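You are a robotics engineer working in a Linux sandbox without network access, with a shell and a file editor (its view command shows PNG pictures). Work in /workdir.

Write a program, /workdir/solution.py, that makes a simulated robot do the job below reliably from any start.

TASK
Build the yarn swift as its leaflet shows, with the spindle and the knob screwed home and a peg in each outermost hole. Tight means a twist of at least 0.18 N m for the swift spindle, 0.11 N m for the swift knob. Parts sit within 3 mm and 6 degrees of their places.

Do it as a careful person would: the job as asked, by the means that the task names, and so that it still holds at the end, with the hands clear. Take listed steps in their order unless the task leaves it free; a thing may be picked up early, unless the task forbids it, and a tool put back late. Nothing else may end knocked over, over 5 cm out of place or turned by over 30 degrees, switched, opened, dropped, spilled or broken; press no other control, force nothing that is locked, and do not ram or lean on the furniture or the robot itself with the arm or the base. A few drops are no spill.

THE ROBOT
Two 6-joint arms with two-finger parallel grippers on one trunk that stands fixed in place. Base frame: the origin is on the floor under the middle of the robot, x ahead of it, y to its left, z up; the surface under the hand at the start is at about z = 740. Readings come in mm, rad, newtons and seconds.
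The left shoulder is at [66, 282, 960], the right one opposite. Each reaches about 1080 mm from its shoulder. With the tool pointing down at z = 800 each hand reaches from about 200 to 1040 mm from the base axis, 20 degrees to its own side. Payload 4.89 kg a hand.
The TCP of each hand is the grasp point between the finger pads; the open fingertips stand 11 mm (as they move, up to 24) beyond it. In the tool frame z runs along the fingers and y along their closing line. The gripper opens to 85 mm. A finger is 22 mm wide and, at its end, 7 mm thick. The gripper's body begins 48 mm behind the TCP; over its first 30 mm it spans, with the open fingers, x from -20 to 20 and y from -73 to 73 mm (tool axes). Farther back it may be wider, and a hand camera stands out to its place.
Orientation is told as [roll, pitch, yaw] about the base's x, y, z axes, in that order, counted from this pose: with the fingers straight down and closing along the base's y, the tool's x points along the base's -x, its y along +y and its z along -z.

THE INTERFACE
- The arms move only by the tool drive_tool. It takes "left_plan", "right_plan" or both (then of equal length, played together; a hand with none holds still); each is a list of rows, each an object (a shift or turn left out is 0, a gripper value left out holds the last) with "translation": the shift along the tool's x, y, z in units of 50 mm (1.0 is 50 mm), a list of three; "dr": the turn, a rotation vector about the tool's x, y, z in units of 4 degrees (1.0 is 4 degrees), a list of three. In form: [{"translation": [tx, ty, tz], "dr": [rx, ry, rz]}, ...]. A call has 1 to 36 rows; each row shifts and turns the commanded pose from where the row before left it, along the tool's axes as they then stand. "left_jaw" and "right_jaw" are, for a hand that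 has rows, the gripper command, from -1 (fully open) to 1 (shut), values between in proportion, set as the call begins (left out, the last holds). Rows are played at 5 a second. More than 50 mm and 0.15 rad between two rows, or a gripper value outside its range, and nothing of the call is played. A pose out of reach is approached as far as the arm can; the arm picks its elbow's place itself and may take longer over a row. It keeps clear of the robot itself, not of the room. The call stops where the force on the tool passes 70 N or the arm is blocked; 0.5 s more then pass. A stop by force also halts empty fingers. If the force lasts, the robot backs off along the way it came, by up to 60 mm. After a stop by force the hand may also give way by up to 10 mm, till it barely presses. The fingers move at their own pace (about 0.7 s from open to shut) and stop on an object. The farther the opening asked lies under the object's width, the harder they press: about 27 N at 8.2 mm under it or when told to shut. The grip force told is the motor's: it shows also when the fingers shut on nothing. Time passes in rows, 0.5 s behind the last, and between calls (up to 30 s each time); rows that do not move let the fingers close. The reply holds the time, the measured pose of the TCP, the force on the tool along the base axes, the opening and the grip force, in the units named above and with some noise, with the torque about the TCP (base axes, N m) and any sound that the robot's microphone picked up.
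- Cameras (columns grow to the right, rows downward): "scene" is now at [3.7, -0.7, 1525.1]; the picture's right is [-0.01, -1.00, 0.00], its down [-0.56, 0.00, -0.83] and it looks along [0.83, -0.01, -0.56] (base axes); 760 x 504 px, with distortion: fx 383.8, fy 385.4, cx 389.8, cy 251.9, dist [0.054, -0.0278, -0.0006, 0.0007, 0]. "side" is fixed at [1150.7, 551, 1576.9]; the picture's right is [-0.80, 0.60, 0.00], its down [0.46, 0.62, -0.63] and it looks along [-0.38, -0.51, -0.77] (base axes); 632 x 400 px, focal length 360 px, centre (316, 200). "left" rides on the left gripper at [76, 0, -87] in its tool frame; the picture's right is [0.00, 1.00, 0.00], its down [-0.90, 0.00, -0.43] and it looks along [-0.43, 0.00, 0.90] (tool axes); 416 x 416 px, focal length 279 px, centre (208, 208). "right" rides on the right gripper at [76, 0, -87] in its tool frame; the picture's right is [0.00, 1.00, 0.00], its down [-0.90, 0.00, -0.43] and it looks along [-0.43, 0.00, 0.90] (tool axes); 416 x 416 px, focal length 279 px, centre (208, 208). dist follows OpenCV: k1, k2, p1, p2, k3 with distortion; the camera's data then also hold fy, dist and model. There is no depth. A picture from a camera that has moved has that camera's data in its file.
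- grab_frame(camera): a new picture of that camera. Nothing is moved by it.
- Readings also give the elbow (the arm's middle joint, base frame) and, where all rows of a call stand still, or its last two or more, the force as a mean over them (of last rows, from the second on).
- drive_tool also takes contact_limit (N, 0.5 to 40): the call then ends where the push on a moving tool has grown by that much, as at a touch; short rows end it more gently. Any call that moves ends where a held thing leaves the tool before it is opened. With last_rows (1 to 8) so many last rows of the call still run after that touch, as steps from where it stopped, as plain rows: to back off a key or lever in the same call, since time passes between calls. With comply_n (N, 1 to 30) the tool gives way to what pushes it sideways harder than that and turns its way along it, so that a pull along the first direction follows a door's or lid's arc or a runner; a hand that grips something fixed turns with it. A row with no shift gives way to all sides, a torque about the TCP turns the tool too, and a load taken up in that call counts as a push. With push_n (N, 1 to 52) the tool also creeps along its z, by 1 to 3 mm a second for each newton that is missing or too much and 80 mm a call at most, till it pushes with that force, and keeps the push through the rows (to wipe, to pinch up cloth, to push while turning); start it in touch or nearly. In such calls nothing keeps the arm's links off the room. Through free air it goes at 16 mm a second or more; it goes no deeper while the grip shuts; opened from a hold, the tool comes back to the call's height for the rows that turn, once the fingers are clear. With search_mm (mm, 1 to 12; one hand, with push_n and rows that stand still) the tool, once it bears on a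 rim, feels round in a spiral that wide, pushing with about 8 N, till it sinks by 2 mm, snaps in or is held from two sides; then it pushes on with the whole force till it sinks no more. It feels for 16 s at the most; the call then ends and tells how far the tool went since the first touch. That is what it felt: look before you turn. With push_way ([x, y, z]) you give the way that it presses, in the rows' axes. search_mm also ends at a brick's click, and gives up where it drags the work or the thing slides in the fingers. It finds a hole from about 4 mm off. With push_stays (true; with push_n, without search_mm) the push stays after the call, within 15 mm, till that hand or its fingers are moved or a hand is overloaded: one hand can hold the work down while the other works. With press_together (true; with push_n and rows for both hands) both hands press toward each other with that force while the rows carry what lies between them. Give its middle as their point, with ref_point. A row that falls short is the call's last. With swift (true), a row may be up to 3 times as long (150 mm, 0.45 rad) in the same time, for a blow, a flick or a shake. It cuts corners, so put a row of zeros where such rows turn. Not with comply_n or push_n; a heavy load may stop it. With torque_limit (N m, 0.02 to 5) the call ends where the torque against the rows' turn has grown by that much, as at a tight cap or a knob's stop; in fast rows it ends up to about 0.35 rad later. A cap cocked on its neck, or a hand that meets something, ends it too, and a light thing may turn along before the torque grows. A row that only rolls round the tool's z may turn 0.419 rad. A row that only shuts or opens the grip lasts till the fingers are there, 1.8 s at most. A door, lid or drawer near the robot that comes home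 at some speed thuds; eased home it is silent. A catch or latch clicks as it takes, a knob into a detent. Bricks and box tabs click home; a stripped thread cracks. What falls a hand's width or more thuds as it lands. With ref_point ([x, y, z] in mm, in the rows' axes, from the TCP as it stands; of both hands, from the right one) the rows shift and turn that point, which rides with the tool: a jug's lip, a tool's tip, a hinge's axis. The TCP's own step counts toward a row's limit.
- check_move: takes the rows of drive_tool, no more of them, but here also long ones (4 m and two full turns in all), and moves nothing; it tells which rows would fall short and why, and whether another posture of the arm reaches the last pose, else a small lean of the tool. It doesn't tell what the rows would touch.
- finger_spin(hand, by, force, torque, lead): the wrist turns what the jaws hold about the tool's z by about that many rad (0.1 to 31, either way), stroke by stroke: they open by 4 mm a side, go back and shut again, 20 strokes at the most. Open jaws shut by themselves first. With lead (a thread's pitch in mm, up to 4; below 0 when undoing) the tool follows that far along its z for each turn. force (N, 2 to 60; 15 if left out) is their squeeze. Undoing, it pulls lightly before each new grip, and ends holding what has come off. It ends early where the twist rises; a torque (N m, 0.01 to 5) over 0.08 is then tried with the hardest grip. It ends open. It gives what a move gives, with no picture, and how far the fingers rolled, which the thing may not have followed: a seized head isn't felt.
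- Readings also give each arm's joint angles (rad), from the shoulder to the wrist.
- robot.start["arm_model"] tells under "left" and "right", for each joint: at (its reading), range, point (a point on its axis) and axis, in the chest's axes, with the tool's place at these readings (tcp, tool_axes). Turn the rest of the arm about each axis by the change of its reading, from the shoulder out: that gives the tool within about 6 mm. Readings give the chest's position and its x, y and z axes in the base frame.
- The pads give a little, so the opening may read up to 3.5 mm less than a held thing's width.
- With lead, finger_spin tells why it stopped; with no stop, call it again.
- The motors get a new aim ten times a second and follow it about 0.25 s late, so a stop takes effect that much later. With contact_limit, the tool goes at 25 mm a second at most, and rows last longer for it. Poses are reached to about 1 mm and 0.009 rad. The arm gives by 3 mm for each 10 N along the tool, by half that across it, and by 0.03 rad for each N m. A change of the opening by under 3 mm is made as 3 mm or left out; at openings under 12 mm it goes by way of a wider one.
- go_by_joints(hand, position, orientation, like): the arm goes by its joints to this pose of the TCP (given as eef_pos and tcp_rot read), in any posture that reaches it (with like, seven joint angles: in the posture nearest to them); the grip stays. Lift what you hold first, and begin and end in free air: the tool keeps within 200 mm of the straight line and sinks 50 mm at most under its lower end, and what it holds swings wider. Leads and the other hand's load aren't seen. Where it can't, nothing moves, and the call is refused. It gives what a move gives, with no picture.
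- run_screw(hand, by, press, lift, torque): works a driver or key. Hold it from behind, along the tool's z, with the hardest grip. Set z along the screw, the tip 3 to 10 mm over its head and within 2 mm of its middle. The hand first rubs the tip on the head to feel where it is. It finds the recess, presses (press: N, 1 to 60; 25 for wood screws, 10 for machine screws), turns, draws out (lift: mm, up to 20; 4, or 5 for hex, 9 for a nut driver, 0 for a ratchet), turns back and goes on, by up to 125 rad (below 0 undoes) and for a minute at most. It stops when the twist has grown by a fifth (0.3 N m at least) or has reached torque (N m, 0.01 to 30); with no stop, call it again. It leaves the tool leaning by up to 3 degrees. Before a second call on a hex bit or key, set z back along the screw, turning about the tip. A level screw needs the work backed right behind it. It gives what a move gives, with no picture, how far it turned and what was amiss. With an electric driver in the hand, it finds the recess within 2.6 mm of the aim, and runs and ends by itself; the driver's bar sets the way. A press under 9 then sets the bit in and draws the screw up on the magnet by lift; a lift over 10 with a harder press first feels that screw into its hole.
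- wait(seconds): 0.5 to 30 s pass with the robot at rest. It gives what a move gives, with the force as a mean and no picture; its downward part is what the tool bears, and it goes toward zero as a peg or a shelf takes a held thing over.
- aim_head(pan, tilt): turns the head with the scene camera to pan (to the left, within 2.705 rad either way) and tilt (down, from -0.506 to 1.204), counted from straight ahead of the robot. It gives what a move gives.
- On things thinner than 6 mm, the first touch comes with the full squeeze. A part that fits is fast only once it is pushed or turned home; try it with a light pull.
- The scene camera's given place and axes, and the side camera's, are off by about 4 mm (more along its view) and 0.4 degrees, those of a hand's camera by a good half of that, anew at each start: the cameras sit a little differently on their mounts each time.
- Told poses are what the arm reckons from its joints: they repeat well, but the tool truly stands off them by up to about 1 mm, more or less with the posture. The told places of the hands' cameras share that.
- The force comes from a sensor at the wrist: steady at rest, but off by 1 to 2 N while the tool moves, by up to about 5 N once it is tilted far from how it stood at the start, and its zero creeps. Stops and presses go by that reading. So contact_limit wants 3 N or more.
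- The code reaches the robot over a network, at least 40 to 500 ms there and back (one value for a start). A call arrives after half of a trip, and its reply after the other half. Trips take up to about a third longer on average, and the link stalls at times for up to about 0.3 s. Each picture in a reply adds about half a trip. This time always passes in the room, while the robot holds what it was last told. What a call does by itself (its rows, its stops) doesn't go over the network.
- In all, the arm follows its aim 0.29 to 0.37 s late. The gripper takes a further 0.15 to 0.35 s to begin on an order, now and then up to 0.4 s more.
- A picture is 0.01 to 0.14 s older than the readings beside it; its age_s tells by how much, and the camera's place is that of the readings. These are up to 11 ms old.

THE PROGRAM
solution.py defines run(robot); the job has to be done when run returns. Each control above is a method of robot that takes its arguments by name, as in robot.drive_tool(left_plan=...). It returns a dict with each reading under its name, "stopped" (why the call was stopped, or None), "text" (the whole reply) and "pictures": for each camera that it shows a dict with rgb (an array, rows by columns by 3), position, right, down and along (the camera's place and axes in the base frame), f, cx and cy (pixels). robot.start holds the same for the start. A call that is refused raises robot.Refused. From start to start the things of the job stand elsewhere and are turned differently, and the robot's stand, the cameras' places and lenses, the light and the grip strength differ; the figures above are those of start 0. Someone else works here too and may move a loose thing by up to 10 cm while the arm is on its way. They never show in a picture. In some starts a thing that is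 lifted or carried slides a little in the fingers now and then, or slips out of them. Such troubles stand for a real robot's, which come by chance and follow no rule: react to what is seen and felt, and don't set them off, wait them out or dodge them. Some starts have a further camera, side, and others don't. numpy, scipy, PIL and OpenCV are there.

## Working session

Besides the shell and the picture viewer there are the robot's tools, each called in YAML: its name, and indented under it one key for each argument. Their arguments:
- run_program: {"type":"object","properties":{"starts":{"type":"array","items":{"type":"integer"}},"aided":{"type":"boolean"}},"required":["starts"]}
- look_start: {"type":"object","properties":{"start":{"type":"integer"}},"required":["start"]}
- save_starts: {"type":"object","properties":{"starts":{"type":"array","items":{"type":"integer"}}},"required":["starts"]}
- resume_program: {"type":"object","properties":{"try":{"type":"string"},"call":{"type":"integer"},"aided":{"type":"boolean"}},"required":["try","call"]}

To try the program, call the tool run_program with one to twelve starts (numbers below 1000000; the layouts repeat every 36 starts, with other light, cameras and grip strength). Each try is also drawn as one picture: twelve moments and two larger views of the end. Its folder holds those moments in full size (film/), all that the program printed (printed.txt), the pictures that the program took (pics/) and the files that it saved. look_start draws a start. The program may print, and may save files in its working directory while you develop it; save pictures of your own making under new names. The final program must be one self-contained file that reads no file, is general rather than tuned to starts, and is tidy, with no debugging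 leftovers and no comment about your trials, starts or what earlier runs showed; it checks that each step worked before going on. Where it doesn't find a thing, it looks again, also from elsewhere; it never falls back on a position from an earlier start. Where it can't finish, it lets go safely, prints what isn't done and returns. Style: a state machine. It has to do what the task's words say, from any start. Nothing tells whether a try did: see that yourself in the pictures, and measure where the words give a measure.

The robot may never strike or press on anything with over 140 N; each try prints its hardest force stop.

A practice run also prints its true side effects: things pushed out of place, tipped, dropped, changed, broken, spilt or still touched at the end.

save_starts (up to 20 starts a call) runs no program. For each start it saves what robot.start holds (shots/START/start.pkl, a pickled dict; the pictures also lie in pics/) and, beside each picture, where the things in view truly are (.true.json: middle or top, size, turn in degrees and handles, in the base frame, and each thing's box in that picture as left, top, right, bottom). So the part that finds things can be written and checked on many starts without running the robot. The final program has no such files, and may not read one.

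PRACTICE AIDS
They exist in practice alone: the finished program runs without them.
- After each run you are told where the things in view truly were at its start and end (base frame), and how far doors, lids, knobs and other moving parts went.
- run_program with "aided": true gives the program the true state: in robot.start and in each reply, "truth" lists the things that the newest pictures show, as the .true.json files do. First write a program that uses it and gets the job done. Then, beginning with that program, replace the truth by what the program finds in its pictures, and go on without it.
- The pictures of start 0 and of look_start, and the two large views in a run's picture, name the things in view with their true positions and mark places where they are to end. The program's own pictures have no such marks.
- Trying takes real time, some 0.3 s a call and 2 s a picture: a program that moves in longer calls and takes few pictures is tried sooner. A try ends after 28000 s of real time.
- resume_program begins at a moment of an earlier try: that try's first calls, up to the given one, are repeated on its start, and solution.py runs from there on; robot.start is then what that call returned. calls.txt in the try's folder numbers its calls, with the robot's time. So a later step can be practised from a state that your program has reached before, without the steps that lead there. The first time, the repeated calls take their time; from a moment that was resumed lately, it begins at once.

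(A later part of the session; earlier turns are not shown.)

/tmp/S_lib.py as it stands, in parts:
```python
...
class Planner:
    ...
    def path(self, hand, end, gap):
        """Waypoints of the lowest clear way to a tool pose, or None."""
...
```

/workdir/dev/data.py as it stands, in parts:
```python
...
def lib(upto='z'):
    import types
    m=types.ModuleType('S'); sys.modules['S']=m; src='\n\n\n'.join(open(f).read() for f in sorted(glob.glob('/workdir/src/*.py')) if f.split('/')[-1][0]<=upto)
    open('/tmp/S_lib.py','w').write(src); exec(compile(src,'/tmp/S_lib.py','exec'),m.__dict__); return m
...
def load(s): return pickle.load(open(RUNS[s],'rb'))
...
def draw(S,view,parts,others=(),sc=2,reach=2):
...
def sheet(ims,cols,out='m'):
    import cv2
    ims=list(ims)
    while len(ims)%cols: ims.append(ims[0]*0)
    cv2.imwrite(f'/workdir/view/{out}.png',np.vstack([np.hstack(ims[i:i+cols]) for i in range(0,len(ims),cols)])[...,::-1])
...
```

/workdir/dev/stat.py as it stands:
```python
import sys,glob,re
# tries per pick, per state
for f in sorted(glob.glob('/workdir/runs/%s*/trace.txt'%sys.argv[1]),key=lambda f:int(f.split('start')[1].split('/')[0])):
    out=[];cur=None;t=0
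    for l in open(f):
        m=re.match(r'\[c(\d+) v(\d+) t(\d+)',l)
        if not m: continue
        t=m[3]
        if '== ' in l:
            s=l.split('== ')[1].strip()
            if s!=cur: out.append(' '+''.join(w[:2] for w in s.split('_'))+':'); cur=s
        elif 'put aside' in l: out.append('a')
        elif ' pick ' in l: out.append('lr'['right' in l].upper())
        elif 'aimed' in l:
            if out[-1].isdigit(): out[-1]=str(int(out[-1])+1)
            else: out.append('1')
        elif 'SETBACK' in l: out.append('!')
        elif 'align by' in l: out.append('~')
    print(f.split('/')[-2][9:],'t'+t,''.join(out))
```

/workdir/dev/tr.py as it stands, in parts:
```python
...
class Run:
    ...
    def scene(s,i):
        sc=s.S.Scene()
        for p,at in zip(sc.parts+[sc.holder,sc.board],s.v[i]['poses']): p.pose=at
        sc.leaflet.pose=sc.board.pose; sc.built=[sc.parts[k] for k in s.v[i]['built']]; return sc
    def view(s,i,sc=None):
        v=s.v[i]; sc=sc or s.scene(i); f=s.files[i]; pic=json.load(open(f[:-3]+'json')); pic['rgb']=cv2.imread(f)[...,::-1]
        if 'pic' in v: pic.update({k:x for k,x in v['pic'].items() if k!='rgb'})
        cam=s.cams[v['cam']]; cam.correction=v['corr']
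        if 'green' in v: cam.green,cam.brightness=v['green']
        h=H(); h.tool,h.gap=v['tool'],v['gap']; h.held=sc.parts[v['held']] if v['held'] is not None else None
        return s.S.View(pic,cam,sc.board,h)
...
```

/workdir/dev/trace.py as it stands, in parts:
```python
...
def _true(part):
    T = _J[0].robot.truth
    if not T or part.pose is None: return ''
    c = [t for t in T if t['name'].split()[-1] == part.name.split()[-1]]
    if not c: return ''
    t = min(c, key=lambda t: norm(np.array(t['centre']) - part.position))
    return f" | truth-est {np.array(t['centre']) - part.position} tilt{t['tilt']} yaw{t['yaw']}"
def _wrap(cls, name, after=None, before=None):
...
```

View /workdir/runs/021_start3/film.png

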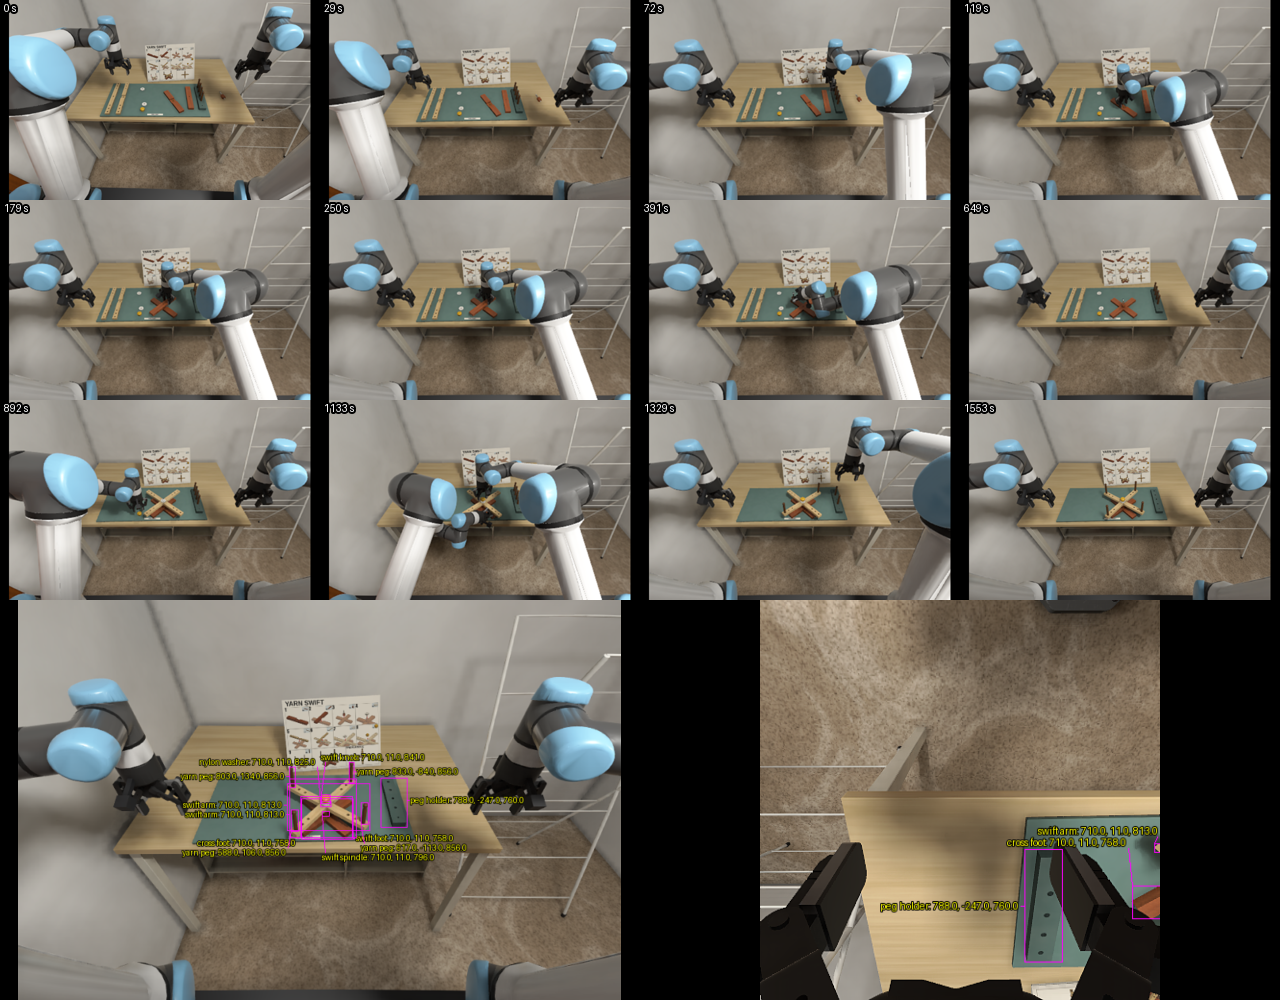

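```bash
cd /workdir && for s in 12 16 29 3; do echo "--- $s"; awk '/== CROSS_FOOT/{f=1} /== SPINDLE/{f=0} f' runs/021_start$s/trace.txt | grep -v "aimed\|came down\|lower to" | sed 's/ cpu[0-9]*//; s/  */ /g; s/\[ /[/g; s/truth-est/T/' | cut -c1-190 | head -24; done
```

```text
--- 12
[c83 v28 t188] == CROSS_FOOT
[c88 v30 t206] located cross foot [841.7 -140.9 758. ] tilt180.0 yaw0.4 | T [1.3 0.9 0. ] tilt180 yaw0.0
[c88 v30 t206] put aside cross foot
[c94 v33 t218] located spindle [742. -167.3 782.1] tilt44.8 yaw96.8 | T [1. 1.3 -0.1] tilt45 yaw34.0
[c94 v33 t218] put aside spindle
[c94 v33 t218] pick spindle right lean45 cost4.2 open46 grip [12.1 0. 8.1] goal [779.1 -6.9 763.8] tilt90.0 yaw180.0
[c100 v34 t238] picked gap 29.2
[c102 v35 t244] grip change [1.7 0.8 0.1] [-0.2 -2.9 -0.2] score 0.63 | T [1.7 0.4 0.1] tilt93 yaw87.0
[c111 v37 t263] located cross foot [841.5 -140.9 758. ] tilt180.0 yaw0.3 | T [1.5 0.9 -0. ] tilt180 yaw0.0
[c111 v37 t263] pick cross foot right lean0 cost1.9 open56 grip [-35. 0. 18.5] goal [767.9 132.6 761. ] tilt180.0 yaw45.8
[c117 v38 t276] picked gap 40.0
[c121 v40 t282] grip change [-0.5 -0.5 -0.1] [-0. 0.4 0.2] score 0.93 | T [0.3 0.4 0.5] tilt180 yaw46.0
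[c121 v40 t282] swift 0.96 [768.3 130.8 758.4] tilt0.0 yaw135.9 | T [0.7 1.2 -0.4] tilt0 yaw-44.0
[c131 v42 t298] grip change [0.9 0.9 0.1] [0. -0.1 0.1] score 0.93 | T [0.8 0.8 -0.3] tilt179 yaw46.0
[c131 v42 t298] swift 0.94 [767.9 130.8 758.1] tilt0.0 yaw135.9 | T [1.1 1.2 -0.1] tilt0 yaw-44.0
[c157 v44 t345] grip change [-0.4 -0.2 -0. ] [-0. -0.2 -0.1] score 0.93 | T [0.9 0.5 -0.5] tilt180 yaw46.0
[c157 v44 t345] swift 0.96 [768.1 130.5 758.1] tilt0.0 yaw136.0 | T [0.9 0.5 -0.1] tilt0 yaw-44.0
[c197 v44 t418] SETBACK the cross foot does not go into its place
[c200 v45 t423] grip change [0. 0.2 2.8] [-0. 3.6 -0.2] score 0.95 | T [-0. 0.5 -1.2] tilt176 yaw0.0
[c223 v53 t457] swift 0.81 [766.8 130.3 757.4] tilt0.0 yaw135.2 | T [1.2 0.7 0.6] tilt0 yaw-45.0
[c223 v53 t457] survey cross foot [800. -127. 758.] t180; arm [820. -68. 757.] t0; arm [834. 445. 757.] t180; peg [892. -221. 807.] t0; peg [793. -223. 807.] t0; peg [843. -222. 807.] t0; pe
[c223 v53 t457] == CROSS_FOOT
[c227 v55 t467] located cross foot [800. -127.1 758. ] tilt180.0 yaw0.3 | T [1. 1.1 0. ] tilt180 yaw0.0
[c227 v55 t467] pick cross foot right lean0 cost1.9 open56 grip [-35. 0. 18.5] goal [766.8 130.3 760.4] tilt180.0 yaw45.2
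--- 16
[c63 v24 t116] == CROSS_FOOT
[c68 v26 t128] located cross foot [834.2 -105.9 758. ] tilt180.0 yaw-0.2 | T [-1.2 -0.1 0. ] tilt180 yaw0.0
[c68 v26 t128] put aside cross foot
[c74 v29 t140] located spindle [726.2 -55.3 766.5] tilt83.1 yaw-15.5 | T [-1.2 -0.7 0.5] tilt83 yaw93.0
[c74 v29 t140] put aside spindle
[c74 v29 t140] pick spindle right lean83 cost1.5 open46 grip [14.4 0. 16.5] goal [735.3 7.8 763.8] tilt90.0 yaw-0.0
[c80 v30 t154] picked gap 29.6
[c82 v31 t156] grip change [-0.7 -0.8 1.6] [-0. 1.6 -0. ] score 0.87 | T [-1.1 -1.8 2.6] tilt90 yaw0.0
[c91 v33 t173] located cross foot [834.3 -106. 758. ] tilt180.0 yaw-0.3 | T [-1.3 0. 0. ] tilt180 yaw0.0
[c91 v33 t173] pick cross foot left lean0 cost2.7 open56 grip [-35. 0. 18.5] goal [775.7 217.9 761. ] tilt180.0 yaw-44.9
[c98 v34 t189] picked gap 39.9
[c102 v36 t194] grip change [-0.4 -0.6 -0.1] [-0. 0.2 -0.6] score 0.96 | T [1. 1. -0.1] tilt180 yaw-44.0
[c102 v36 t194] swift 0.77 [775.8 218.2 758.2] tilt0.0 yaw45.2 | T [0.2 1.8 -0.2] tilt0 yaw-135.0
[c110 v38 t206] grip change [-0.2 0. -0. ] [0. -0.1 0. ] score 0.96 | T [-0. 0.8 -0.2] tilt180 yaw-45.0
[c110 v38 t206] swift 0.78 [775.9 218.1 758.2] tilt0.0 yaw45.1 | T [0.1 1.9 -0.2] tilt0 yaw-135.0
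[c139 v40 t251] grip change [0.3 -0.1 -0. ] [-0. -0.2 0.2] score 0.95 | T [0.5 1.3 0.1] tilt180 yaw-45.0
[c139 v40 t251] swift 0.78 [776. 218.4 758.1] tilt0.0 yaw45.4 | T [-0. 1.6 -0.1] tilt0 yaw-135.0
[c186 v40 t330] SETBACK the cross foot does not go into its place
[c189 v41 t336] grip change [0.5 -0.4 0. ] [0. -0.3 0.2] score 0.94 | T [0.6 1.4 -0.3] tilt180 yaw-1.0
[c212 v49 t370] swift 0.84 [775. 218.3 758. ] tilt0.0 yaw45.5 | T [0. 1.7 -0. ] tilt0 yaw-134.0
[c212 v49 t370] survey cross foot [778. -90. 758.] t180; arm [835. 402. 757.] t0; arm [836. 477. 757.] t180; peg [785. -186. 806.] t0; peg [835. -186. 806.] t0; peg [885. -187. 806.] t0; peg
[c212 v49 t370] == CROSS_FOOT
[c216 v51 t380] located cross foot [776.7 -90.5 758. ] tilt180.0 yaw-0.0 | T [-0.7 -0.5 -0. ] tilt180 yaw0.0
[c216 v51 t380] pick cross foot left lean0 cost1.8 open56 grip [-35. 0. 18.5] goal [775. 218.3 761. ] tilt180.0 yaw-44.5
--- 29
[c112 v39 t225] == CROSS_FOOT
[c118 v41 t239] located cross foot [788.9 -75.6 758. ] tilt180.0 yaw0.1 | T [1.1 1.6 0. ] tilt180 yaw0.0
[c118 v41 t239] pick cross foot left lean0 cost1.9 open56 grip [-35. 0. 18.5] goal [739.8 213.6 761. ] tilt180.0 yaw-0.1
[c126 v42 t257] picked gap 40.0
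[c130 v44 t264] grip change [-0.3 0.9 -0.1] [0. 0.2 -0.2] score 0.88 | T [0.2 -1. 0.5] tilt180 yaw0.0
[c130 v44 t264] swift 0.93 [739.5 213.3 758.2] tilt0.0 yaw89.9 | T [0.5 -1.3 -0.2] tilt0 yaw-90.0
[c139 v46 t277] grip change [0.2 0.1 0.1] [0. 0. -0.] score 0.87 | T [0.6 -1. 0.6] tilt180 yaw0.0
[c139 v46 t277] swift 0.87 [738.7 213.5 758.1] tilt0.0 yaw89.7 | T [1.3 -1.5 -0.1] tilt0 yaw-90.0
[c168 v48 t330] grip change [-0. -0.2 -0. ] [0. -0.2 0.1] score 0.87 | T [0.5 -0.9 1. ] tilt180 yaw0.0
[c168 v48 t330] swift 0.90 [738.3 213.5 757.9] tilt0.0 yaw89.9 | T [0.7 -1.5 0.1] tilt0 yaw-90.0
[c212 v48 t408] SETBACK the cross foot does not go into its place
[c216 v49 t415] grip change [-0.3 0.1 -0. ] [-0. -0.3 -0. ] score 0.89 | T [0.1 -0.9 -0. ] tilt180 yaw0.0
[c240 v57 t450] swift 0.83 [736.3 214.5 757.7] tilt0.0 yaw90.6 | T [0.7 -2.5 0.3] tilt0 yaw-89.0
[c240 v57 t450] survey cross foot [767. -61. 758.] t180; arm [792. 513. 757.] t180; arm [789. -1. 757.] t0; peg [790. -155. 806.] t0; peg [740. -155. 806.] t0; peg [889. -156. 807.] t0; peg 
[c240 v57 t450] == CROSS_FOOT
[c244 v59 t460] located cross foot [767.3 -61.1 758. ] tilt180.0 yaw0.2 | T [0.7 1.1 0. ] tilt180 yaw0.0
[c244 v59 t460] pick cross foot left lean0 cost1.7 open56 grip [-35. 0. 18.5] goal [736.3 214.5 760.7] tilt180.0 yaw0.6
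[c251 v60 t477] picked gap 40.0
[c255 v62 t483] grip change [0.1 0.9 -0.1] [0. 0.4 0.1] score 0.89 | T [0. -1.1 0.2] tilt180 yaw1.0
[c255 v62 t483] swift 0.90 [736.8 213.9 758.2] tilt0.0 yaw90.2 | T [0.2 -1.9 -0.2] tilt0 yaw-89.0
[c264 v64 t497] grip change [0.1 -0.1 0. ] [-0. -0.1 -0. ] score 0.89 | T [0.4 -1.2 -0.1] tilt180 yaw1.0
[c264 v64 t497] swift 0.91 [736.6 213.9 758.2] tilt0.0 yaw90.3 | T [0.4 -1.9 -0.2] tilt0 yaw-89.0
[c294 v66 t547] grip change [0. -0. 0.] [-0. 0. -0.1] score 0.89 | T [0.1 -1. -0.2] tilt180 yaw1.0
[c294 v66 t547] swift 0.91 [736.1 214.1 758.1] tilt0.0 yaw90.4 | T [0.9 -1.1 -0.1] tilt0 yaw-89.0
--- 3
[c62 v24 t129] == CROSS_FOOT
[c66 v26 t142] located cross foot [786. -168. 758.] tilt180.0 yaw1.2 | T [-0. 1. 0.] tilt180 yaw1.0
[c66 v26 t142] pick cross foot right lean0 cost1.8 open56 grip [35. 0. 18.5] goal [714.9 7.1 761. ] tilt180.0 yaw-43.9
[c72 v27 t157] picked gap 40.0
[c76 v29 t163] grip change [0.3 -0.4 -0. ] [-0. -0.2 0. ] score 0.94 | T [0.1 0.1 -0.1] tilt180 yaw-44.0
[c76 v29 t163] swift 0.71 [713.6 6.8 758.2] tilt0.0 yaw46.2 | T [1.4 1.2 -0.2] tilt0 yaw46.0
[c84 v31 t177] grip change [-0.2 0.4 -0. ] [0. -0. 0.] score 0.93 | T [0.5 -0.5 -0.4] tilt180 yaw-44.0
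[c84 v31 t177] swift 0.71 [713.9 6.8 758.3] tilt0.0 yaw46.1 | T [1.1 1.2 -0.3] tilt0 yaw46.0
[c111 v33 t226] grip change [0.1 -0.1 0. ] [-0. 0. -0.] score 0.93 | T [0. -0.1 -0.2] tilt180 yaw-44.0
[c111 v33 t226] swift 0.69 [713.5 6. 758.3] tilt0.0 yaw46.0 | T [1.5 1. -0.3] tilt0 yaw46.0
[c136 v35 t277] swift 0.95 [714.2 6.9 758. ] tilt0.0 yaw46.2 | T [-0.2 1.1 0. ] tilt0 yaw46.0
[c136 v35 t277] height_in_seat cross foot 0.4 | T [0.5 2. -0.3] tilt0 yaw46.0
```

```bash
cd /workdir && for s in 12 16 29 3 2 0; do echo "--- $s"; awk '/== CROSS_FOOT/{f=1} /== SPINDLE/{f=0} f' runs/021_start$s/trace.txt | grep "came down" | awk '{printf "%s ", $NF} END{print ""}'; done; awk '/== CROSS_FOOT/{f=1} /== SPINDLE/{f=0} f' runs/021_start29/trace.txt | grep "aimed\|lower to" | head -12 | cut -c1-150;  grep -n "^\(13[0-9]\|14[0-9]\)" runs/021_start29/calls.txt | cut -c1-260 | head -12; ls runs/021_start29
```

```text
--- 12
7.6 16.6 8.5 15.4 7.9 6.8 8.1 17.9 16.9 16.7 17.9 8.7 8.8 8.4 8.6 15.3 13.8 19.8 7.8 16.1 15.9 16.0 15.3 15.7 8.8 17.4 17.0 16.1 16.0 9.0 8.0 7.2 8.0 8.8 16.7 17.8 7.7 1.5 
--- 16
7.9 17.3 8.4 7.6 8.6 16.6 16.2 17.5 17.1 8.6 8.9 7.5 8.3 8.8 17.7 16.4 9.1 16.2 1.9 
--- 29
6.6 7.3 8.4 8.5 8.3 7.6 7.9 16.4 17.6 16.7 8.4 15.2 7.6 8.4 8.2 16.7 16.9 16.0 7.8 15.7 15.9 8.5 15.0 7.7 15.1 16.3 15.9 17.1 8.6 7.9 16.9 8.4 7.7 16.6 17.7 16.7 1.8 
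--- 3
7.5 6.9 15.7 16.3 16.7 8.8 16.3 8.4 7.7 7.8 2.0 
--- 2
16.4 16.6 15.5 15.9 1.1 
--- 0
1.5 
[c132 v44 t267 cpu27]   aimed err [-0.2  0.1 -0.8] at [739.5 213.3 780.2]
[c133 v44 t270 cpu27]   lower to 770.2: touched False z 770.9
[c134 v44 t272 cpu27]   lower to 760.2: touched True z 764.8
[c141 v46 t280 cpu27]   aimed err [-0.6  0.3 -0. ] at [739.8 213.5 780.1]
[c142 v46 t284 cpu27]   lower to 770.1: touched False z 770.0
[c143 v46 t286 cpu27]   lower to 760.1: touched True z 765.4
[c145 v46 t288 cpu27]   aimed err [-0.5  0.2 -0.2] at [739.3 214.5 780.1]
[c146 v46 t291 cpu27]   lower to 770.1: touched False z 770.2
[c147 v46 t293 cpu27]   lower to 760.1: touched True z 766.5
[c149 v46 t296 cpu27]   aimed err [-0.2  0.1  0.1] at [738.2 214.5 780.1]
[c150 v46 t299 cpu27]   lower to 770.1: touched False z 770.1
[c151 v46 t301 cpu27]   lower to 760.1: touched True z 766.6
130:130 263.8 s grab_frame
131:131 265.5 s drive_tool
132:132 266.9 s drive_tool
133:133 270.0 s drive_tool
134:134 271.9 s drive_tool
135:135 273.4 s drive_tool
136:136 275.1 s drive_tool
137:137 275.4 s grab_frame
138:138 277.2 s drive_tool
139:139 277.5 s grab_frame
140:140 279.2 s drive_tool
141:141 280.5 s drive_tool
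calls.txt
film
film.png
pics
printed.txt
solution.py
trace.pkl
trace.txt
```

```bash
cd /workdir && python dev/stat.py 020 | cut -c1-70; for d in runs/019_start* runs/020_start* runs/021_start*; do echo -n "$d: "; awk '/== CROSS_FOOT/{f=1} /== SPINDLE/{f=0} f' $d/trace.txt | grep "pick cross" | head -1 | sed 's/.*pick cross foot//; s/goal.*//' | tr -d '\n';  awk '/== CROSS_FOOT/{f=1} /== SPINDLE/{f=0} f' $d/trace.txt | grep "aimed\|lower to" | head -3 | sed 's/.*aimed err//; s/ at .*//; s/.*lower to//; s/touched//' | tr -d '\n'; echo; done; grep -n "entry=" /tmp/src_020/h_job.py
```

```text
0 t1651  SU: CLSI: FO:L1 CRFO:R14!R11 SP:aR1R14!1L1 TISP: LOWA:L1 LOAR
1 t1178  SU: CLSI: FO:L1 CRFO:R1 SP:L14!1R1 TISP: LOWA:L2 LOAR:L5 UPAR
2 t1215  SU: CLSI: FO:L1 CRFO:R1 SP:aR1R1 TISP:! LOWA:L1 LOAR:L!L!L!L!
3 t1651  SU: CLSI: FO:R1 CRFO:R1 SP:aR1aR1aR1aR1aR1!aR1aR1aR1aR1aR1!aR
5 t423  SU: CLSI: FO:L!L!L!L!L!L!L!L!
10 t410  SU: CLSI: FO:L!L!L!L!L!L!L!L!
12 t751  SU: CLSI:aL1 FO:L1 CRFO:aaR1R5 SP:L!L!L!L!L!L!L!L!
13 t1122  SU: CLSI: FO:L1 CRFO:L1 SP:L11 TISP: LOWA:L4 LOAR:L1 UPAR:L1
19 t1652  SU: CLSI: FO:L1 CRFO:R1 SP:L3 TISP: LOWA:L1 LOAR:L1 UPAR:L1 
27 t1652  SU: CLSI: FO:L1 CRFO:R!L1 SP:L1 TISP: LOWA:L1 LOAR:L11 UPAR:
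runs/019_start4:  right lean0 cost2.6 open56 grip [35.   0.  18.5]  [ 0.3  0.2 -0.2] 761.9:  False z 761.3 761.9:  False z 761.3
runs/020_start0:  right lean0 cost2.7 open56 grip [-35.    0.   18.5]  [-0.2  0.3  0.8] 762.6:  True z 770.9 [-0.2  0.1 -0.1]
runs/020_start1:  right lean0 cost2.8 open56 grip [-35.    0.   18.5]  [-0.3 -0.3 -0.8] 762.0:  False z 761.8 762.0:  False z 761.8
runs/020_start10: 
runs/020_start12:  right lean0 cost2.9 open56 grip [-35.    0.   18.5]  [0.2 0.3 0.6] 757.8:  True z 762.9 [-0.4  0.7  0.7]
runs/020_start13:  left lean0 cost2.8 open56 grip [-35.    0.   18.5]  [0.  0.3 0. ] 762.4:  False z 762.8 762.4:  False z 762.8
runs/020_start19:  right lean0 cost2.8 open56 grip [-35.    0.   18.5]  [-0.   0.4  0.5] 762.4:  True z 764.7
runs/020_start2:  right lean8 cost3.8 open56 grip [-35.1   0.   24.9]  [-0.3 -0.5 -0.3] 762.3:  False z 762.6 762.3:  False z 762.6
runs/020_start27:  right lean0 cost3.7 open56 grip [-35.    0.   18.5]  [-0.6  0.   0.4] 761.5:  False z 761.1 761.5:  False z 761.1
runs/020_start3:  right lean0 cost2.8 open56 grip [35.   0.  18.5]  [0.3 0.6 0.7] 762.7:  False z 762.9 762.7:  False z 762.9
runs/020_start5: 
runs/021_start0:  right lean0 cost1.8 open56 grip [-35.    0.   18.5]  [ 0.3 -0.1 -0.4] 770.3:  False z 770.2 760.3:  False z 759.8
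runs/021_start1:  right lean0 cost1.8 open56 grip [-35.    0.   18.5]  [-0.5 -0.   0.1] 770.1:  False z 770.5 760.1:  False z 760.4
runs/021_start10:  right lean0 cost1.7 open56 grip [-35.    0.   18.5]  [ 0.1 -0.  -0.3] 769.9:  False z 769.4 759.9:  False z 760.1
runs/021_start12:  right lean0 cost1.9 open56 grip [-35.    0.   18.5]  755.8:  True z 764.1 [ 0.5 -0.5  0.2] 770.4:  False z 770.6
runs/021_start13:  left lean0 cost1.9 open56 grip [-35.    0.   18.5]  [-0.3  0.2 -0.2] 770.1:  False z 770.2 760.1:  False z 760.0
runs/021_start16:  left lean0 cost2.7 open56 grip [-35.    0.   18.5]  755.8:  True z 761.4 [ 0.1 -0.3  0. ] 770.2:  False z 770.3
runs/021_start19:  right lean0 cost1.8 open56 grip [-35.    0.   18.5]  [-0.5 -0.1 -0.2] 770.1:  False z 770.5 760.1:  False z 760.1
runs/021_start2:  right lean8 cost2.9 open56 grip [-35.1   0.   24.9]  [ 0.2  1.5 -0.3] 769.8:  True z 774.2 [ 0.4 -0.2  0. ]
runs/021_start27:  right lean0 cost2.7 open56 grip [-35.    0.   18.5]  [-0.1 -0.2  0.1] 770.0:  False z 770.3 760.0:  False z 759.3
runs/021_start29:  left lean0 cost1.9 open56 grip [-35.    0.   18.5]  [-0.2  0.1 -0.8] 770.2:  False z 770.9 760.2:  True z 764.8
runs/021_start3:  right lean0 cost1.8 open56 grip [35.   0.  18.5]  [ 0.1 -0.1  0.4] 770.2:  False z 770.3 760.2:  True z 765.6
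runs/021_start5:  right lean0 cost1.9 open56 grip [-35.    0.   18.5]  [-0.5  0.4 -0.3] 770.0:  False z 770.0 760.0:  False z 760.0
92:        self.install(self.scene.cross_foot, Seat(self.scene.foot, CROSSWISE, entry=9, drop=5.5))
96:        self.install(self.scene.spindle, self.on_axis(SPINDLE_HEIGHTS[0], entry=9))
104:        self.install(self.nearest(self.scene.washers), self.on_axis(43, entry=44))
109:        self.install(arm, self.on_axis(55, entry=36))
115:        self.install(self.nearest(self.scene.arms), Seat(lower, CROSSWISE, entry=28, drop=5.5))
119:        self.install(self.nearest(self.scene.washers), self.on_axis(67, entry=20))
124:        self.install(self.scene.knob, self.on_axis(KNOB_HEIGHTS[0], entry=4))
166:        holes = [Seat(arm, pose((end * PEG_RADIUS, 0, 43.5 * up), (np.eye(4) if up > 0 else FLIP)[:3, :3]), entry=14)
247:        seat = self.on_axis(heights[1], entry=heights[0] - heights[1])
```

```bash
cd /workdir
f() { awk -v a="$2" -v n=$3 '$0~a{f=1} f&&n-->0' runs/021_start$1/trace.txt | grep -v "aimed\|lower to" | sed 's/ cpu[0-9]*//; s/  */ /g; s/\[ /[/g; s/truth-est/T/' | cut -c1-${4:-170}; }; echo 19; f 19 "== PEGS" 48; echo 27; f 27 "== LOWER_WASHER" 12
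```

```text
19
[c351 v106 t1046] == PEGS
[c351 v106 t1046] align by 4.4
[c362 v108 t1069] swift 0.73 [739.1 91.4 758.1] tilt0.0 yaw86.0 | T [-1.1 0.6 -0.1] tilt0 yaw-94.0 armyaw86.1
[c369 v110 t1083] located peg [784. -211.2 806.5] tilt0.0 yaw-33.5 | T [-1. 0.2 -0.5] tilt0 yaw-91.0
[c369 v110 t1083] pick peg right lean0 cost0.0 open30 grip [0. 0. 22.8] goal [584.5 102. 856.6] tilt0.0 yaw-3.9
[c375 v111 t1098] picked gap 13.9
[c379 v113 t1105] grip change [0.3 -0. 0.1] [0.1 -0.6 0. ] score 0.66 | T [0.3 0.3 -0.2] tilt0 yaw-62.0
[c379 v113 t1105] swift 0.81 [739. 92. 758.] tilt0.0 yaw86.1 | T [-1. 0. -0.] tilt0 yaw-94.0 armyaw86.9
[c382 v113 t1112] came down True -3.7
[c389 v115 t1125] swift 0.76 [739.2 91.8 758. ] tilt0.0 yaw85.8 | T [-1.2 0.2 -0. ] tilt0 yaw-94.0 armyaw86.9
[c389 v115 t1125] height_in_seat peg -0.9 | T [-0.2 -0.3 -0.5] tilt0 yaw-61.0
[c389 v115 t1125] == PEGS
[c393 v117 t1133] located peg [883.9 -213.6 806.5] tilt0.0 yaw-166.4 | T [-0.9 -0.4 -0.5] tilt0 yaw-91.0
[c393 v117 t1133] pick peg left lean-45 cost3.6 open30 grip [8.5 0. 27.3] goal [893.9 83.5 856.5] tilt0.0 yaw-153.1
[c400 v118 t1150] picked gap 13.5
[c404 v120 t1155] grip change [-1.5 -0.5 0.1] [0.3 -0.8 -0.3] score 0.80 | T [-0.1 1.4 -0.6] tilt0 yaw-78.0
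[c404 v120 t1155] swift 0.00 [739.2 91.8 758. ] tilt0.0 yaw85.8 | T [-1.2 0.2 -0. ] tilt0 yaw-94.0 armyaw86.9
[c404 v120 t1155] SETBACK the arm is not where it was
[c428 v128 t1192] swift 0.85 [738.9 91.5 758.4] tilt0.0 yaw86.0 | T [-0.9 0.5 -0.4] tilt0 yaw-94.0 armyaw87.0
[c428 v128 t1192] survey peg [734. -210. 807.] t0; peg [893. 83. 850.] t1; peg [834. -213. 807.] t0
[c428 v128 t1192] == PEGS
[c432 v130 t1200] located peg [733.8 -210.2 806.5] tilt0.0 yaw31.8 | T [0.2 0.2 -0.5] tilt0 yaw-91.0
[c432 v130 t1200] put aside peg
[c432 v130 t1200] SETBACK the fingers cannot get at the peg
[c453 v138 t1255] swift 0.87 [738.9 91.8 758.4] tilt0.0 yaw86.3 | T [-0.9 0.2 -0.4] tilt0 yaw-94.0 armyaw87.0
[c453 v138 t1255] survey peg [733. -210. 806.] t0; peg [893. 83. 850.] t1; peg [833. -213. 807.] t0
[c453 v138 t1255] == PEGS
[c457 v140 t1263] located peg [734. -210.3 806.5] tilt0.0 yaw25.5 | T [0. 0.3 -0.5] tilt0 yaw-91.0
[c457 v140 t1263] put aside peg
[c457 v140 t1263] SETBACK the fingers cannot get at the peg
[c478 v148 t1318] swift 0.86 [739. 91.7 758.4] tilt0.0 yaw86.0 | T [-1. 0.3 -0.4] tilt0 yaw-94.0 armyaw87.0
[c478 v148 t1318] survey peg [734. -210. 807.] t0; peg [893. 83. 850.] t1; peg [834. -213. 807.] t0
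[c478 v148 t1318] == PEGS
[c482 v150 t1326] located peg [733.8 -210.3 806.5] tilt0.0 yaw-5.0 | T [0.2 0.3 -0.5] tilt0 yaw-91.0
[c482 v150 t1326] put aside peg
[c482 v150 t1326] SETBACK the fingers cannot get at the peg
[c502 v158 t1379] swift 0.86 [739. 91.9 758.4] tilt0.0 yaw86.0 | T [-1. 0.1 -0.4] tilt0 yaw-94.0 armyaw87.0
[c502 v158 t1379] survey peg [734. -210. 807.] t0; peg [893. 84. 850.] t1; peg [834. -213. 807.] t0
[c502 v158 t1379] == PEGS
[c506 v160 t1387] located peg [734. -210.5 806.5] tilt0.0 yaw-82.7 | T [-0. 0.5 -0.5] tilt0 yaw-91.0
[c506 v160 t1387] put aside peg
[c506 v160 t1387] SETBACK the fingers cannot get at the peg
[c526 v168 t1441] swift 0.87 [739. 91.8 758.4] tilt0.0 yaw86.1 | T [-1. 0.2 -0.4] tilt0 yaw-94.0 armyaw87.0
[c526 v168 t1441] survey peg [733. -210. 807.] t0; peg [893. 83. 850.] t1; peg [834. -213. 807.] t0
27
[c145 v46 t446] == LOWER_WASHER
[c149 v48 t453] located washer [898.7 67. 753. ] tilt0.0 yaw142.6 | T [1.3 -1. 0. ] tilt0 yaw-44.0
[c149 v48 t453] pick washer left lean0 cost1.9 open52 grip [0. 0. 21.] goal [786.9 142.3 801. ] tilt0.0 yaw150.3
[c156 v49 t469] SETBACK the fingers did not get the washer right
[c178 v57 t498] swift 0.72 [787.7 141.7 757.9] tilt0.0 yaw-164.2 | T [0.3 -0.7 0.1] tilt0 yaw16.0
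[c178 v57 t498] survey arm [835. 451. 757.] t180; arm [834. 376. 757.] t0; peg [935. -216. 807.] t0; peg [835. -215. 807.] t0; peg [785. -215. 807.] t0; peg [885. -216. 8
[c183 v59 t510] swift 0.76 [787. 142.2 758. ] tilt0.0 yaw-164.6 | T [1. -1.2 -0. ] tilt0 yaw16.0
[c183 v59 t510] height_in_seat spindle -0.5 | T [1. -1.2 -0.5] tilt0 yaw90.0
[c183 v59 t510] == LOWER_WASHER
[c187 v61 t517] located washer [981.8 35. 753. ] tilt0.0 yaw27.9 | T [2.2 -1. 0. ] tilt0 yaw-45.0
[c187 v61 t517] put aside washer
[c187 v61 t517] SETBACK the fingers cannot get at the washer
```

```bash
cd /workdir && cat dev/data.py | sed -n 1,48p; grep -B4 "arm is not where" runs/021_start{0,1}/trace.txt | grep "pick \|SETB\|swift" | sed 's/ cpu[0-9]*//; s/  */ /g' | cut -c1-170; grep -h "pick peg" runs/021_start*/trace.txt | sed 's/.*pick peg//; s/ tilt.*//; s/  */ /g'
```

```text
import pickle,glob,sys,numpy as np
sys.path.insert(0,'/workdir')
def lib(upto='z'):
    import types
    m=types.ModuleType('S'); sys.modules['S']=m; src='\n\n\n'.join(open(f).read() for f in sorted(glob.glob('/workdir/src/*.py')) if f.split('/')[-1][0]<=upto)
    open('/tmp/S_lib.py','w').write(src); exec(compile(src,'/tmp/S_lib.py','exec'),m.__dict__); return m
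RUNS={int(f.split('start')[1].split('/')[0]):f for f in sorted(glob.glob('/workdir/runs/01[78]_*/data.pkl'))}
def load(s): return pickle.load(open(RUNS[s],'rb'))
def true_parts(S,truth):
    out=[]
    sh={'swift foot':S.SWIFT_FOOT,'cross foot':S.CROSS_FOOT,'nylon washer':S.WASHER,'swift arm':S.ARM,'yarn peg':S.PEG,'swift spindle':S.SPINDLE,'swift knob':S.KNOB,'peg holder':S.HOLDER,'yarn swift project board':S.BOARD}
    for t in truth:
        if t['name'] not in sh: continue
        s=sh[t['name']]; yaw=t['yaw']+(90 if s in(S.HOLDER,S.BOARD) and (s is S.BOARD or t['size'][0]<100) else 0)
        p=S.Part(t['name'],s,S.pose(t['centre'],S.turn(S.UP*yaw*S.DEG)@S.turn(S.AHEAD*t['tilt']*S.DEG))); p.tilt=t['tilt']; out.append(p)
    return out
class FH:
    def __init__(s,tool,gap): s.tool,s.gap,s.held=tool,gap,None
def views(S,d,board):
    cams={c:S.Camera() for c in('left','right','scene')}; V=[]
    for v in d['views']:
        w=S.View(v['pic'],cams[v['cam']],board,FH(v['tool'],v['gap']) if v['cam']!='scene' else None); w.tag=v['tag']; w.cam=v['cam']; V.append(w)
    return V,cams
def draw(S,view,parts,others=(),sc=2,reach=2):
    import cv2
    im=view.rgb.copy(); im[view.clear==0]*=0.6; im[view.clear==0,2]+=40
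    im=cv2.resize(im.clip(0,255).astype(np.uint8),None,fx=sc,fy=sc,interpolation=cv2.INTER_CUBIC)
    for p in parts:
        m=S.Match(view,[p],[o for o in list(others)+list(parts) if o is not p and o.pose is not None],reach)
        if not m.size: continue
        px=view.project(m.points)[0]
        for a,pl,e in zip(px,m.plain,m.errors()):
            f=lambda q:tuple(int(round(((c+.5)*sc-.5)*8)) for c in q)
            good=pl>0.3 and abs(e)<1.5
            cv2.circle(im,f(a),8,(0,255,255) if good else (255,0,255),-1,cv2.LINE_AA,3)
    return im
def sheet(ims,cols,out='m'):
    import cv2
    ims=list(ims)
    while len(ims)%cols: ims.append(ims[0]*0)
    cv2.imwrite(f'/workdir/view/{out}.png',np.vstack([np.hstack(ims[i:i+cols]) for i in range(0,len(ims),cols)])[...,::-1])
def setup(S,s):
    d=load(s); P=true_parts(S,d['truth']); board=[p for p in P if p.shape is S.BOARD][0]
    V,cams=views(S,d,board)
    for cam in('left','right'):
        bar=sorted([p for p in P if p.name==('swift arm' if cam=='left' else 'cross foot')],key=lambda p:-p.position[1])[0]
        S.fit([S.Part('b',bar.shape,bar.pose)],[v for v in V if v.cam==cam and v.tag=='cal'],(),S.RESTING,(8,5,3,2,2),cams[cam])
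    return P,board,V
runs/021_start0/trace.txt-[c320 v92 t989] pick peg left lean-30 cost1.5 open30 grip [ 6. 0. 21.2] goal [823.4 187.7 856.5] tilt0.0 yaw132.7
runs/021_start0/trace.txt-[c331 v95 t1014] swift 0.54 [710.6 80.1 758. ] tilt0.0 yaw133.7 | truth-est [-1.6 1.9 -0. ] tilt0 yaw-47.0 armyaw145.8
runs/021_start0/trace.txt:[c331 v95 t1014] SETBACK the arm is not where it was
runs/021_start1/trace.txt-[c327 v92 t1060] pick peg left lean-30 cost1.5 open30 grip [ 6. 0. 21.2] goal [887.2 19.8 856.6] tilt0.0 yaw-16.3
runs/021_start1/trace.txt-[c339 v95 t1089] swift 0.00 [738.5 63.5 758.1] tilt0.0 yaw-15.4 | truth-est [ 1.5 -0.5 -0.1] tilt0 yaw165.0 armyaw-16.3
runs/021_start1/trace.txt:[c339 v95 t1089] SETBACK the arm is not where it was
runs/021_start1/trace.txt-[c366 v105 t1139] pick peg left lean-30 cost1.9 open30 grip [ 6. 0. 21.2] goal [888.3 21.2 856.5] tilt0.0 yaw59.5
runs/021_start1/trace.txt-[c378 v108 t1168] swift 0.00 [738.9 62.6 758. ] tilt0.0 yaw-14.8 | truth-est [1.1 0.4 0. ] tilt0 yaw165.0 armyaw-15.5
runs/021_start1/trace.txt:[c378 v108 t1168] SETBACK the arm is not where it was
 right lean0 cost0.2 open30 grip [ 0. 0. 12.8] goal [594.8 -24.4 856.5]
 left lean-30 cost1.5 open30 grip [ 6. 0. 21.2] goal [823.4 187.7 856.5]
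 right lean0 cost0.1 open30 grip [ 0. 0. 12.8] goal [604.2 194.8 856.5]
 right lean0 cost0.2 open30 grip [ 0. 0. 12.8] goal [814.5 -31. 856.5]
 left lean-30 cost1.5 open30 grip [ 6. 0. 21.2] goal [887.2 19.8 856.6]
 left lean-30 cost1.9 open30 grip [ 6. 0. 21.2] goal [888.3 21.2 856.5]
 right lean0 cost0.3 open30 grip [ 0. 0. 12.8] goal [589.5 104.3 856.6]
 left lean0 cost0.1 open30 grip [ 0. 0. 12.8] goal [625.9 316.1 856.5]
 left lean-8 cost0.5 open30 grip [ 1.7 0. 22.7] goal [851.6 102.6 856.5]
 right lean-8 cost0.7 open30 grip [ 1.7 0. 22.7] goal [630.4 97.4 856.6]
 left lean-8 cost0.8 open30 grip [ 1.7 0. 22.7] goal [845.7 322.1 856.5]
 left lean-15 cost1.3 open30 grip [ 3.1 0. 27.4] goal [878.2 323. 856.5]
 right lean0 cost0.0 open30 grip [ 0. 0. 12.8] goal [651.9 110.5 856.5]
 left lean-30 cost2.2 open30 grip [ 6. 0. 21.2] goal [660.7 332.8 856.6]
 right lean-30 cost1.5 open30 grip [ 6. 0. 21.2] goal [866.7 103. 857.2]
 right lean0 cost0.0 open30 grip [ 0. 0. 22.8] goal [584.5 102. 856.6]
 left lean-45 cost3.6 open30 grip [ 8.5 0. 27.3] goal [893.9 83.5 856.5]
 right lean-8 cost0.5 open30 grip [ 1.7 0. 22.7] goal [575.1 230.9 856.4]
 right lean0 cost0.2 open30 grip [ 0. 0. 12.8] goal [606.8 125.7 856.5]
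 right lean0 cost0.1 open30 grip [ 0. 0. 12.8] goal [ 813.7 -105.8 856.5]
 left lean-30 cost1.4 open30 grip [ 6. 0. 21.2] goal [826.4 112.8 856.5]
 left lean-30 cost1.5 open30 grip [ 6. 0. 21.2] goal [827.8 112.8 856.4]
 right lean0 cost0.0 open30 grip [ 0. 0. 22.8] goal [595. -90.9 856.5]
 left lean-30 cost1.9 open30 grip [ 6. 0. 21.2] goal [840.5 155. 856.5]
 right lean0 cost0.0 open30 grip [ 0. 0. 22.8] goal [625.7 -70.6 856.5]
 right lean0 cost0.2 open30 grip [ 0. 0. 12.8] goal [620.9 149. 856.4]
 right lean0 cost0.4 open30 grip [ 0. 0. 12.8] goal [846.4 -63.8 856.5]
```

```bash
cd /workdir && cat > /tmp/v.py <<'E'
import sys; sys.path.insert(0,'/workdir/dev')
from data import *; from tr import *
S=lib(); ims=[]
for name,idx in (('021_start0',(93,94)),('021_start1',(93,94)),('021_start19',(118,119))):
    r=Run(S,name)
    for i in idx:
        sc=r.scene(i); v=r.view(i,sc); ims.append(draw(S,v,sc.built[4:6]+[v.hand.held],sc.built,sc=1))
sheet(ims[0::2]+ims[1::2],3)
E
python /tmp/v.py
```

```text
(no output)
```

View /workdir/view/m.png

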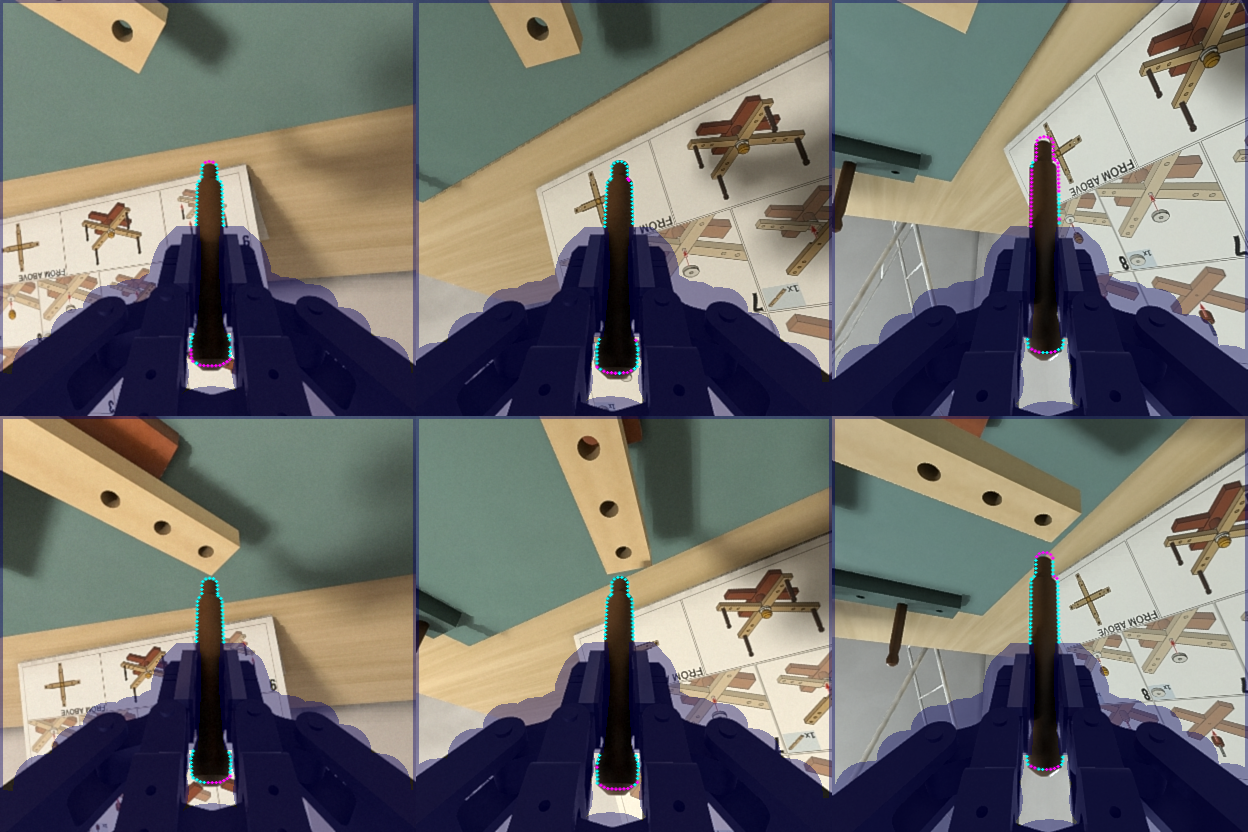

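```bash
cd /workdir && f() { awk -v a="$2" -v n=$3 '$0~a{f=1} f&&n-->0' runs/021_start$1/trace.txt | grep -v "aimed\|lower to" | sed 's/ cpu[0-9]*//; s/  */ /g; s/\[ /[/g; s/truth-est/T/' | cut -c1-${4:-170}; }; echo 12; f 12 "== CLEAR" 8; f 12 "== LOWER_WASHER" 22; python - <<'E'
import pickle,numpy as np
d=pickle.load(open('/workdir/runs/021_start12/trace.pkl','rb')); last=None
for i,v in enumerate(d['views']):
    k=[t for t in v['truth'] or [] if 'knob' in t['name']]
    if k and k[0]['centre']!=last: last=k[0]['centre']; print(i,v['state'],last,k[0]['tilt'],k[0]['yaw'])
    elif k: seen=i
print('last seen',seen)
E
echo 5; f 5 "== INSPECT" 12; echo 3; f 3 "== INSPECT" 12
```

```text
12
[c41 v18 t67] == CLEAR_SITE
[c41 v18 t67] site [767.4 132.9 758. ] tilt0.0 yaw135.7 ['arm']
[c46 v20 t101] located arm [776.9 124.5 757. ] tilt0.0 yaw93.1 | T [0.1 -1.5 -0. ] tilt0 yaw93.0
[c46 v20 t101] put aside arm
[c46 v20 t101] pick arm right lean0 cost3.1 open46 grip [0. 0. 18.7] goal [819.9 -66.4 757. ] tilt0.0 yaw0.0
[c53 v21 t124] picked gap 30.1
[c55 v22 t128] grip change [2.3 0.3 -0.2] [0. -0.1 -0.2] score 0.89 | T [0.8 1. 0.3] tilt0 yaw0.0
[c430 v92 t998] == LOWER_WASHER
[c434 v94 t1005] located washer [936.6 171.8 753. ] tilt0.0 yaw162.6 | T [0.4 -0.8 -0. ] tilt0 yaw-54.0
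[c434 v94 t1005] pick washer left lean0 cost1.9 open52 grip [0. 0. 21.] goal [764.2 131.6 801. ] tilt0.0 yaw165.2
[c440 v95 t1020] picked gap 35.6
[c444 v97 t1024] grip change [-0.4 1. 0.1] [-0.1 0.3 0. ] score 0.69 | T [0.8 -1.5 -0.3] tilt0 yaw-59.0
[c444 v97 t1024] swift 0.80 [764.6 131.5 758. ] tilt0.0 yaw135.3 | T [0.4 -0.5 -0. ] tilt0 yaw-45.0
[c447 v97 t1035] came down True 0.1
[c454 v99 t1046] swift 0.78 [764.2 131.4 758. ] tilt0.0 yaw134.9 | T [0.8 -0.4 0. ] tilt0 yaw-45.0
[c454 v99 t1046] height_in_seat washer 0.0 | T [0.4 -1.5 -0. ] tilt0 yaw-59.0
[c454 v99 t1046] == LOWER_ARM
[c462 v103 t1066] located arm [805.3 -112.2 757.1] tilt0.2 yaw14.7 | T [0.7 -0.8 -0.1] tilt0 yaw15.0
[c462 v103 t1066] put aside arm
[c486 v114 t1108] swift 0.82 [764. 130.2 757.2] tilt0.0 yaw135.3 | T [1. 0.8 0.8] tilt0 yaw-45.0
[c504 v122 t1138] swift 0.69 [762.5 130.2 758.1] tilt0.0 yaw134.9 | T [2.5 0.8 -0.1] tilt0 yaw-45.0
[c522 v130 t1168] swift 0.84 [764.3 130.6 757.5] tilt0.0 yaw135.2 | T [0.7 0.4 0.5] tilt0 yaw-45.0
[c522 v130 t1168] SETBACK the knob is nowhere to be seen
[c540 v138 t1194] swift 0.81 [763.9 130.2 757.3] tilt0.0 yaw135.3 | T [1.1 0.8 0.7] tilt0 yaw-45.0
[c558 v146 t1223] swift 0.67 [762.4 130.3 758.1] tilt0.0 yaw134.9 | T [2.6 0.7 -0.1] tilt0 yaw-45.0
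[c576 v154 t1252] swift 0.84 [764.2 130.7 757.4] tilt0.0 yaw135.3 | T [0.8 0.3 0.6] tilt0 yaw-45.0
0 SURVEY [638.0, -147.0, 755.0] 90 81.0
89 TIGHTEN_SPINDLE [-28.0, -515.0, 15.0] 90 -151.0
last seen 262
5
[c442 v122 t1297] == INSPECT
[c448 v125 t1312] swift 0.67 [733.7 42.9 757.9] tilt0.0 yaw42.3 | T [-0.7 0.1 0.1] tilt0 yaw-133.0 armyaw46.6
[c448 v125 t1312] align by -4.3
[c460 v127 t1344] swift 0.43 [734. 40.8 757.5] tilt0.1 yaw34.2 | T [-1. 2.2 0.5] tilt0 yaw-133.0 armyaw42.5
[c460 v127 t1344] align by -8.3
[c472 v129 t1377] swift 0.27 [734. 40.8 757.5] tilt0.1 yaw34.2 | T [-1. 2.2 0.5] tilt0 yaw-133.0 armyaw34.2
[c491 v137 t1403] swift 0.27 [734. 40.8 757.5] tilt0.1 yaw34.2 | T [-1. 2.2 0.5] tilt0 yaw-133.0 armyaw34.2
[c492 v137 t1407] end rss 222
3
[c494 v132 t1465] == INSPECT
[c500 v135 t1479] swift 0.45 [709.9 10.2 759. ] tilt0.3 yaw52.9 | T [0.1 0.8 -1. ] tilt0 yaw42.0 armyaw41.6
[c500 v135 t1479] align by 11.3
[c512 v137 t1515] swift 0.29 [709.9 10.2 759. ] tilt0.3 yaw52.9 | T [0.1 0.8 -1. ] tilt0 yaw42.0 armyaw52.9
[c531 v145 t1548] swift 0.29 [709.9 10.2 759. ] tilt0.3 yaw52.9 | T [0.1 0.8 -1. ] tilt0 yaw42.0 armyaw52.9
[c532 v145 t1552] end rss 222
```

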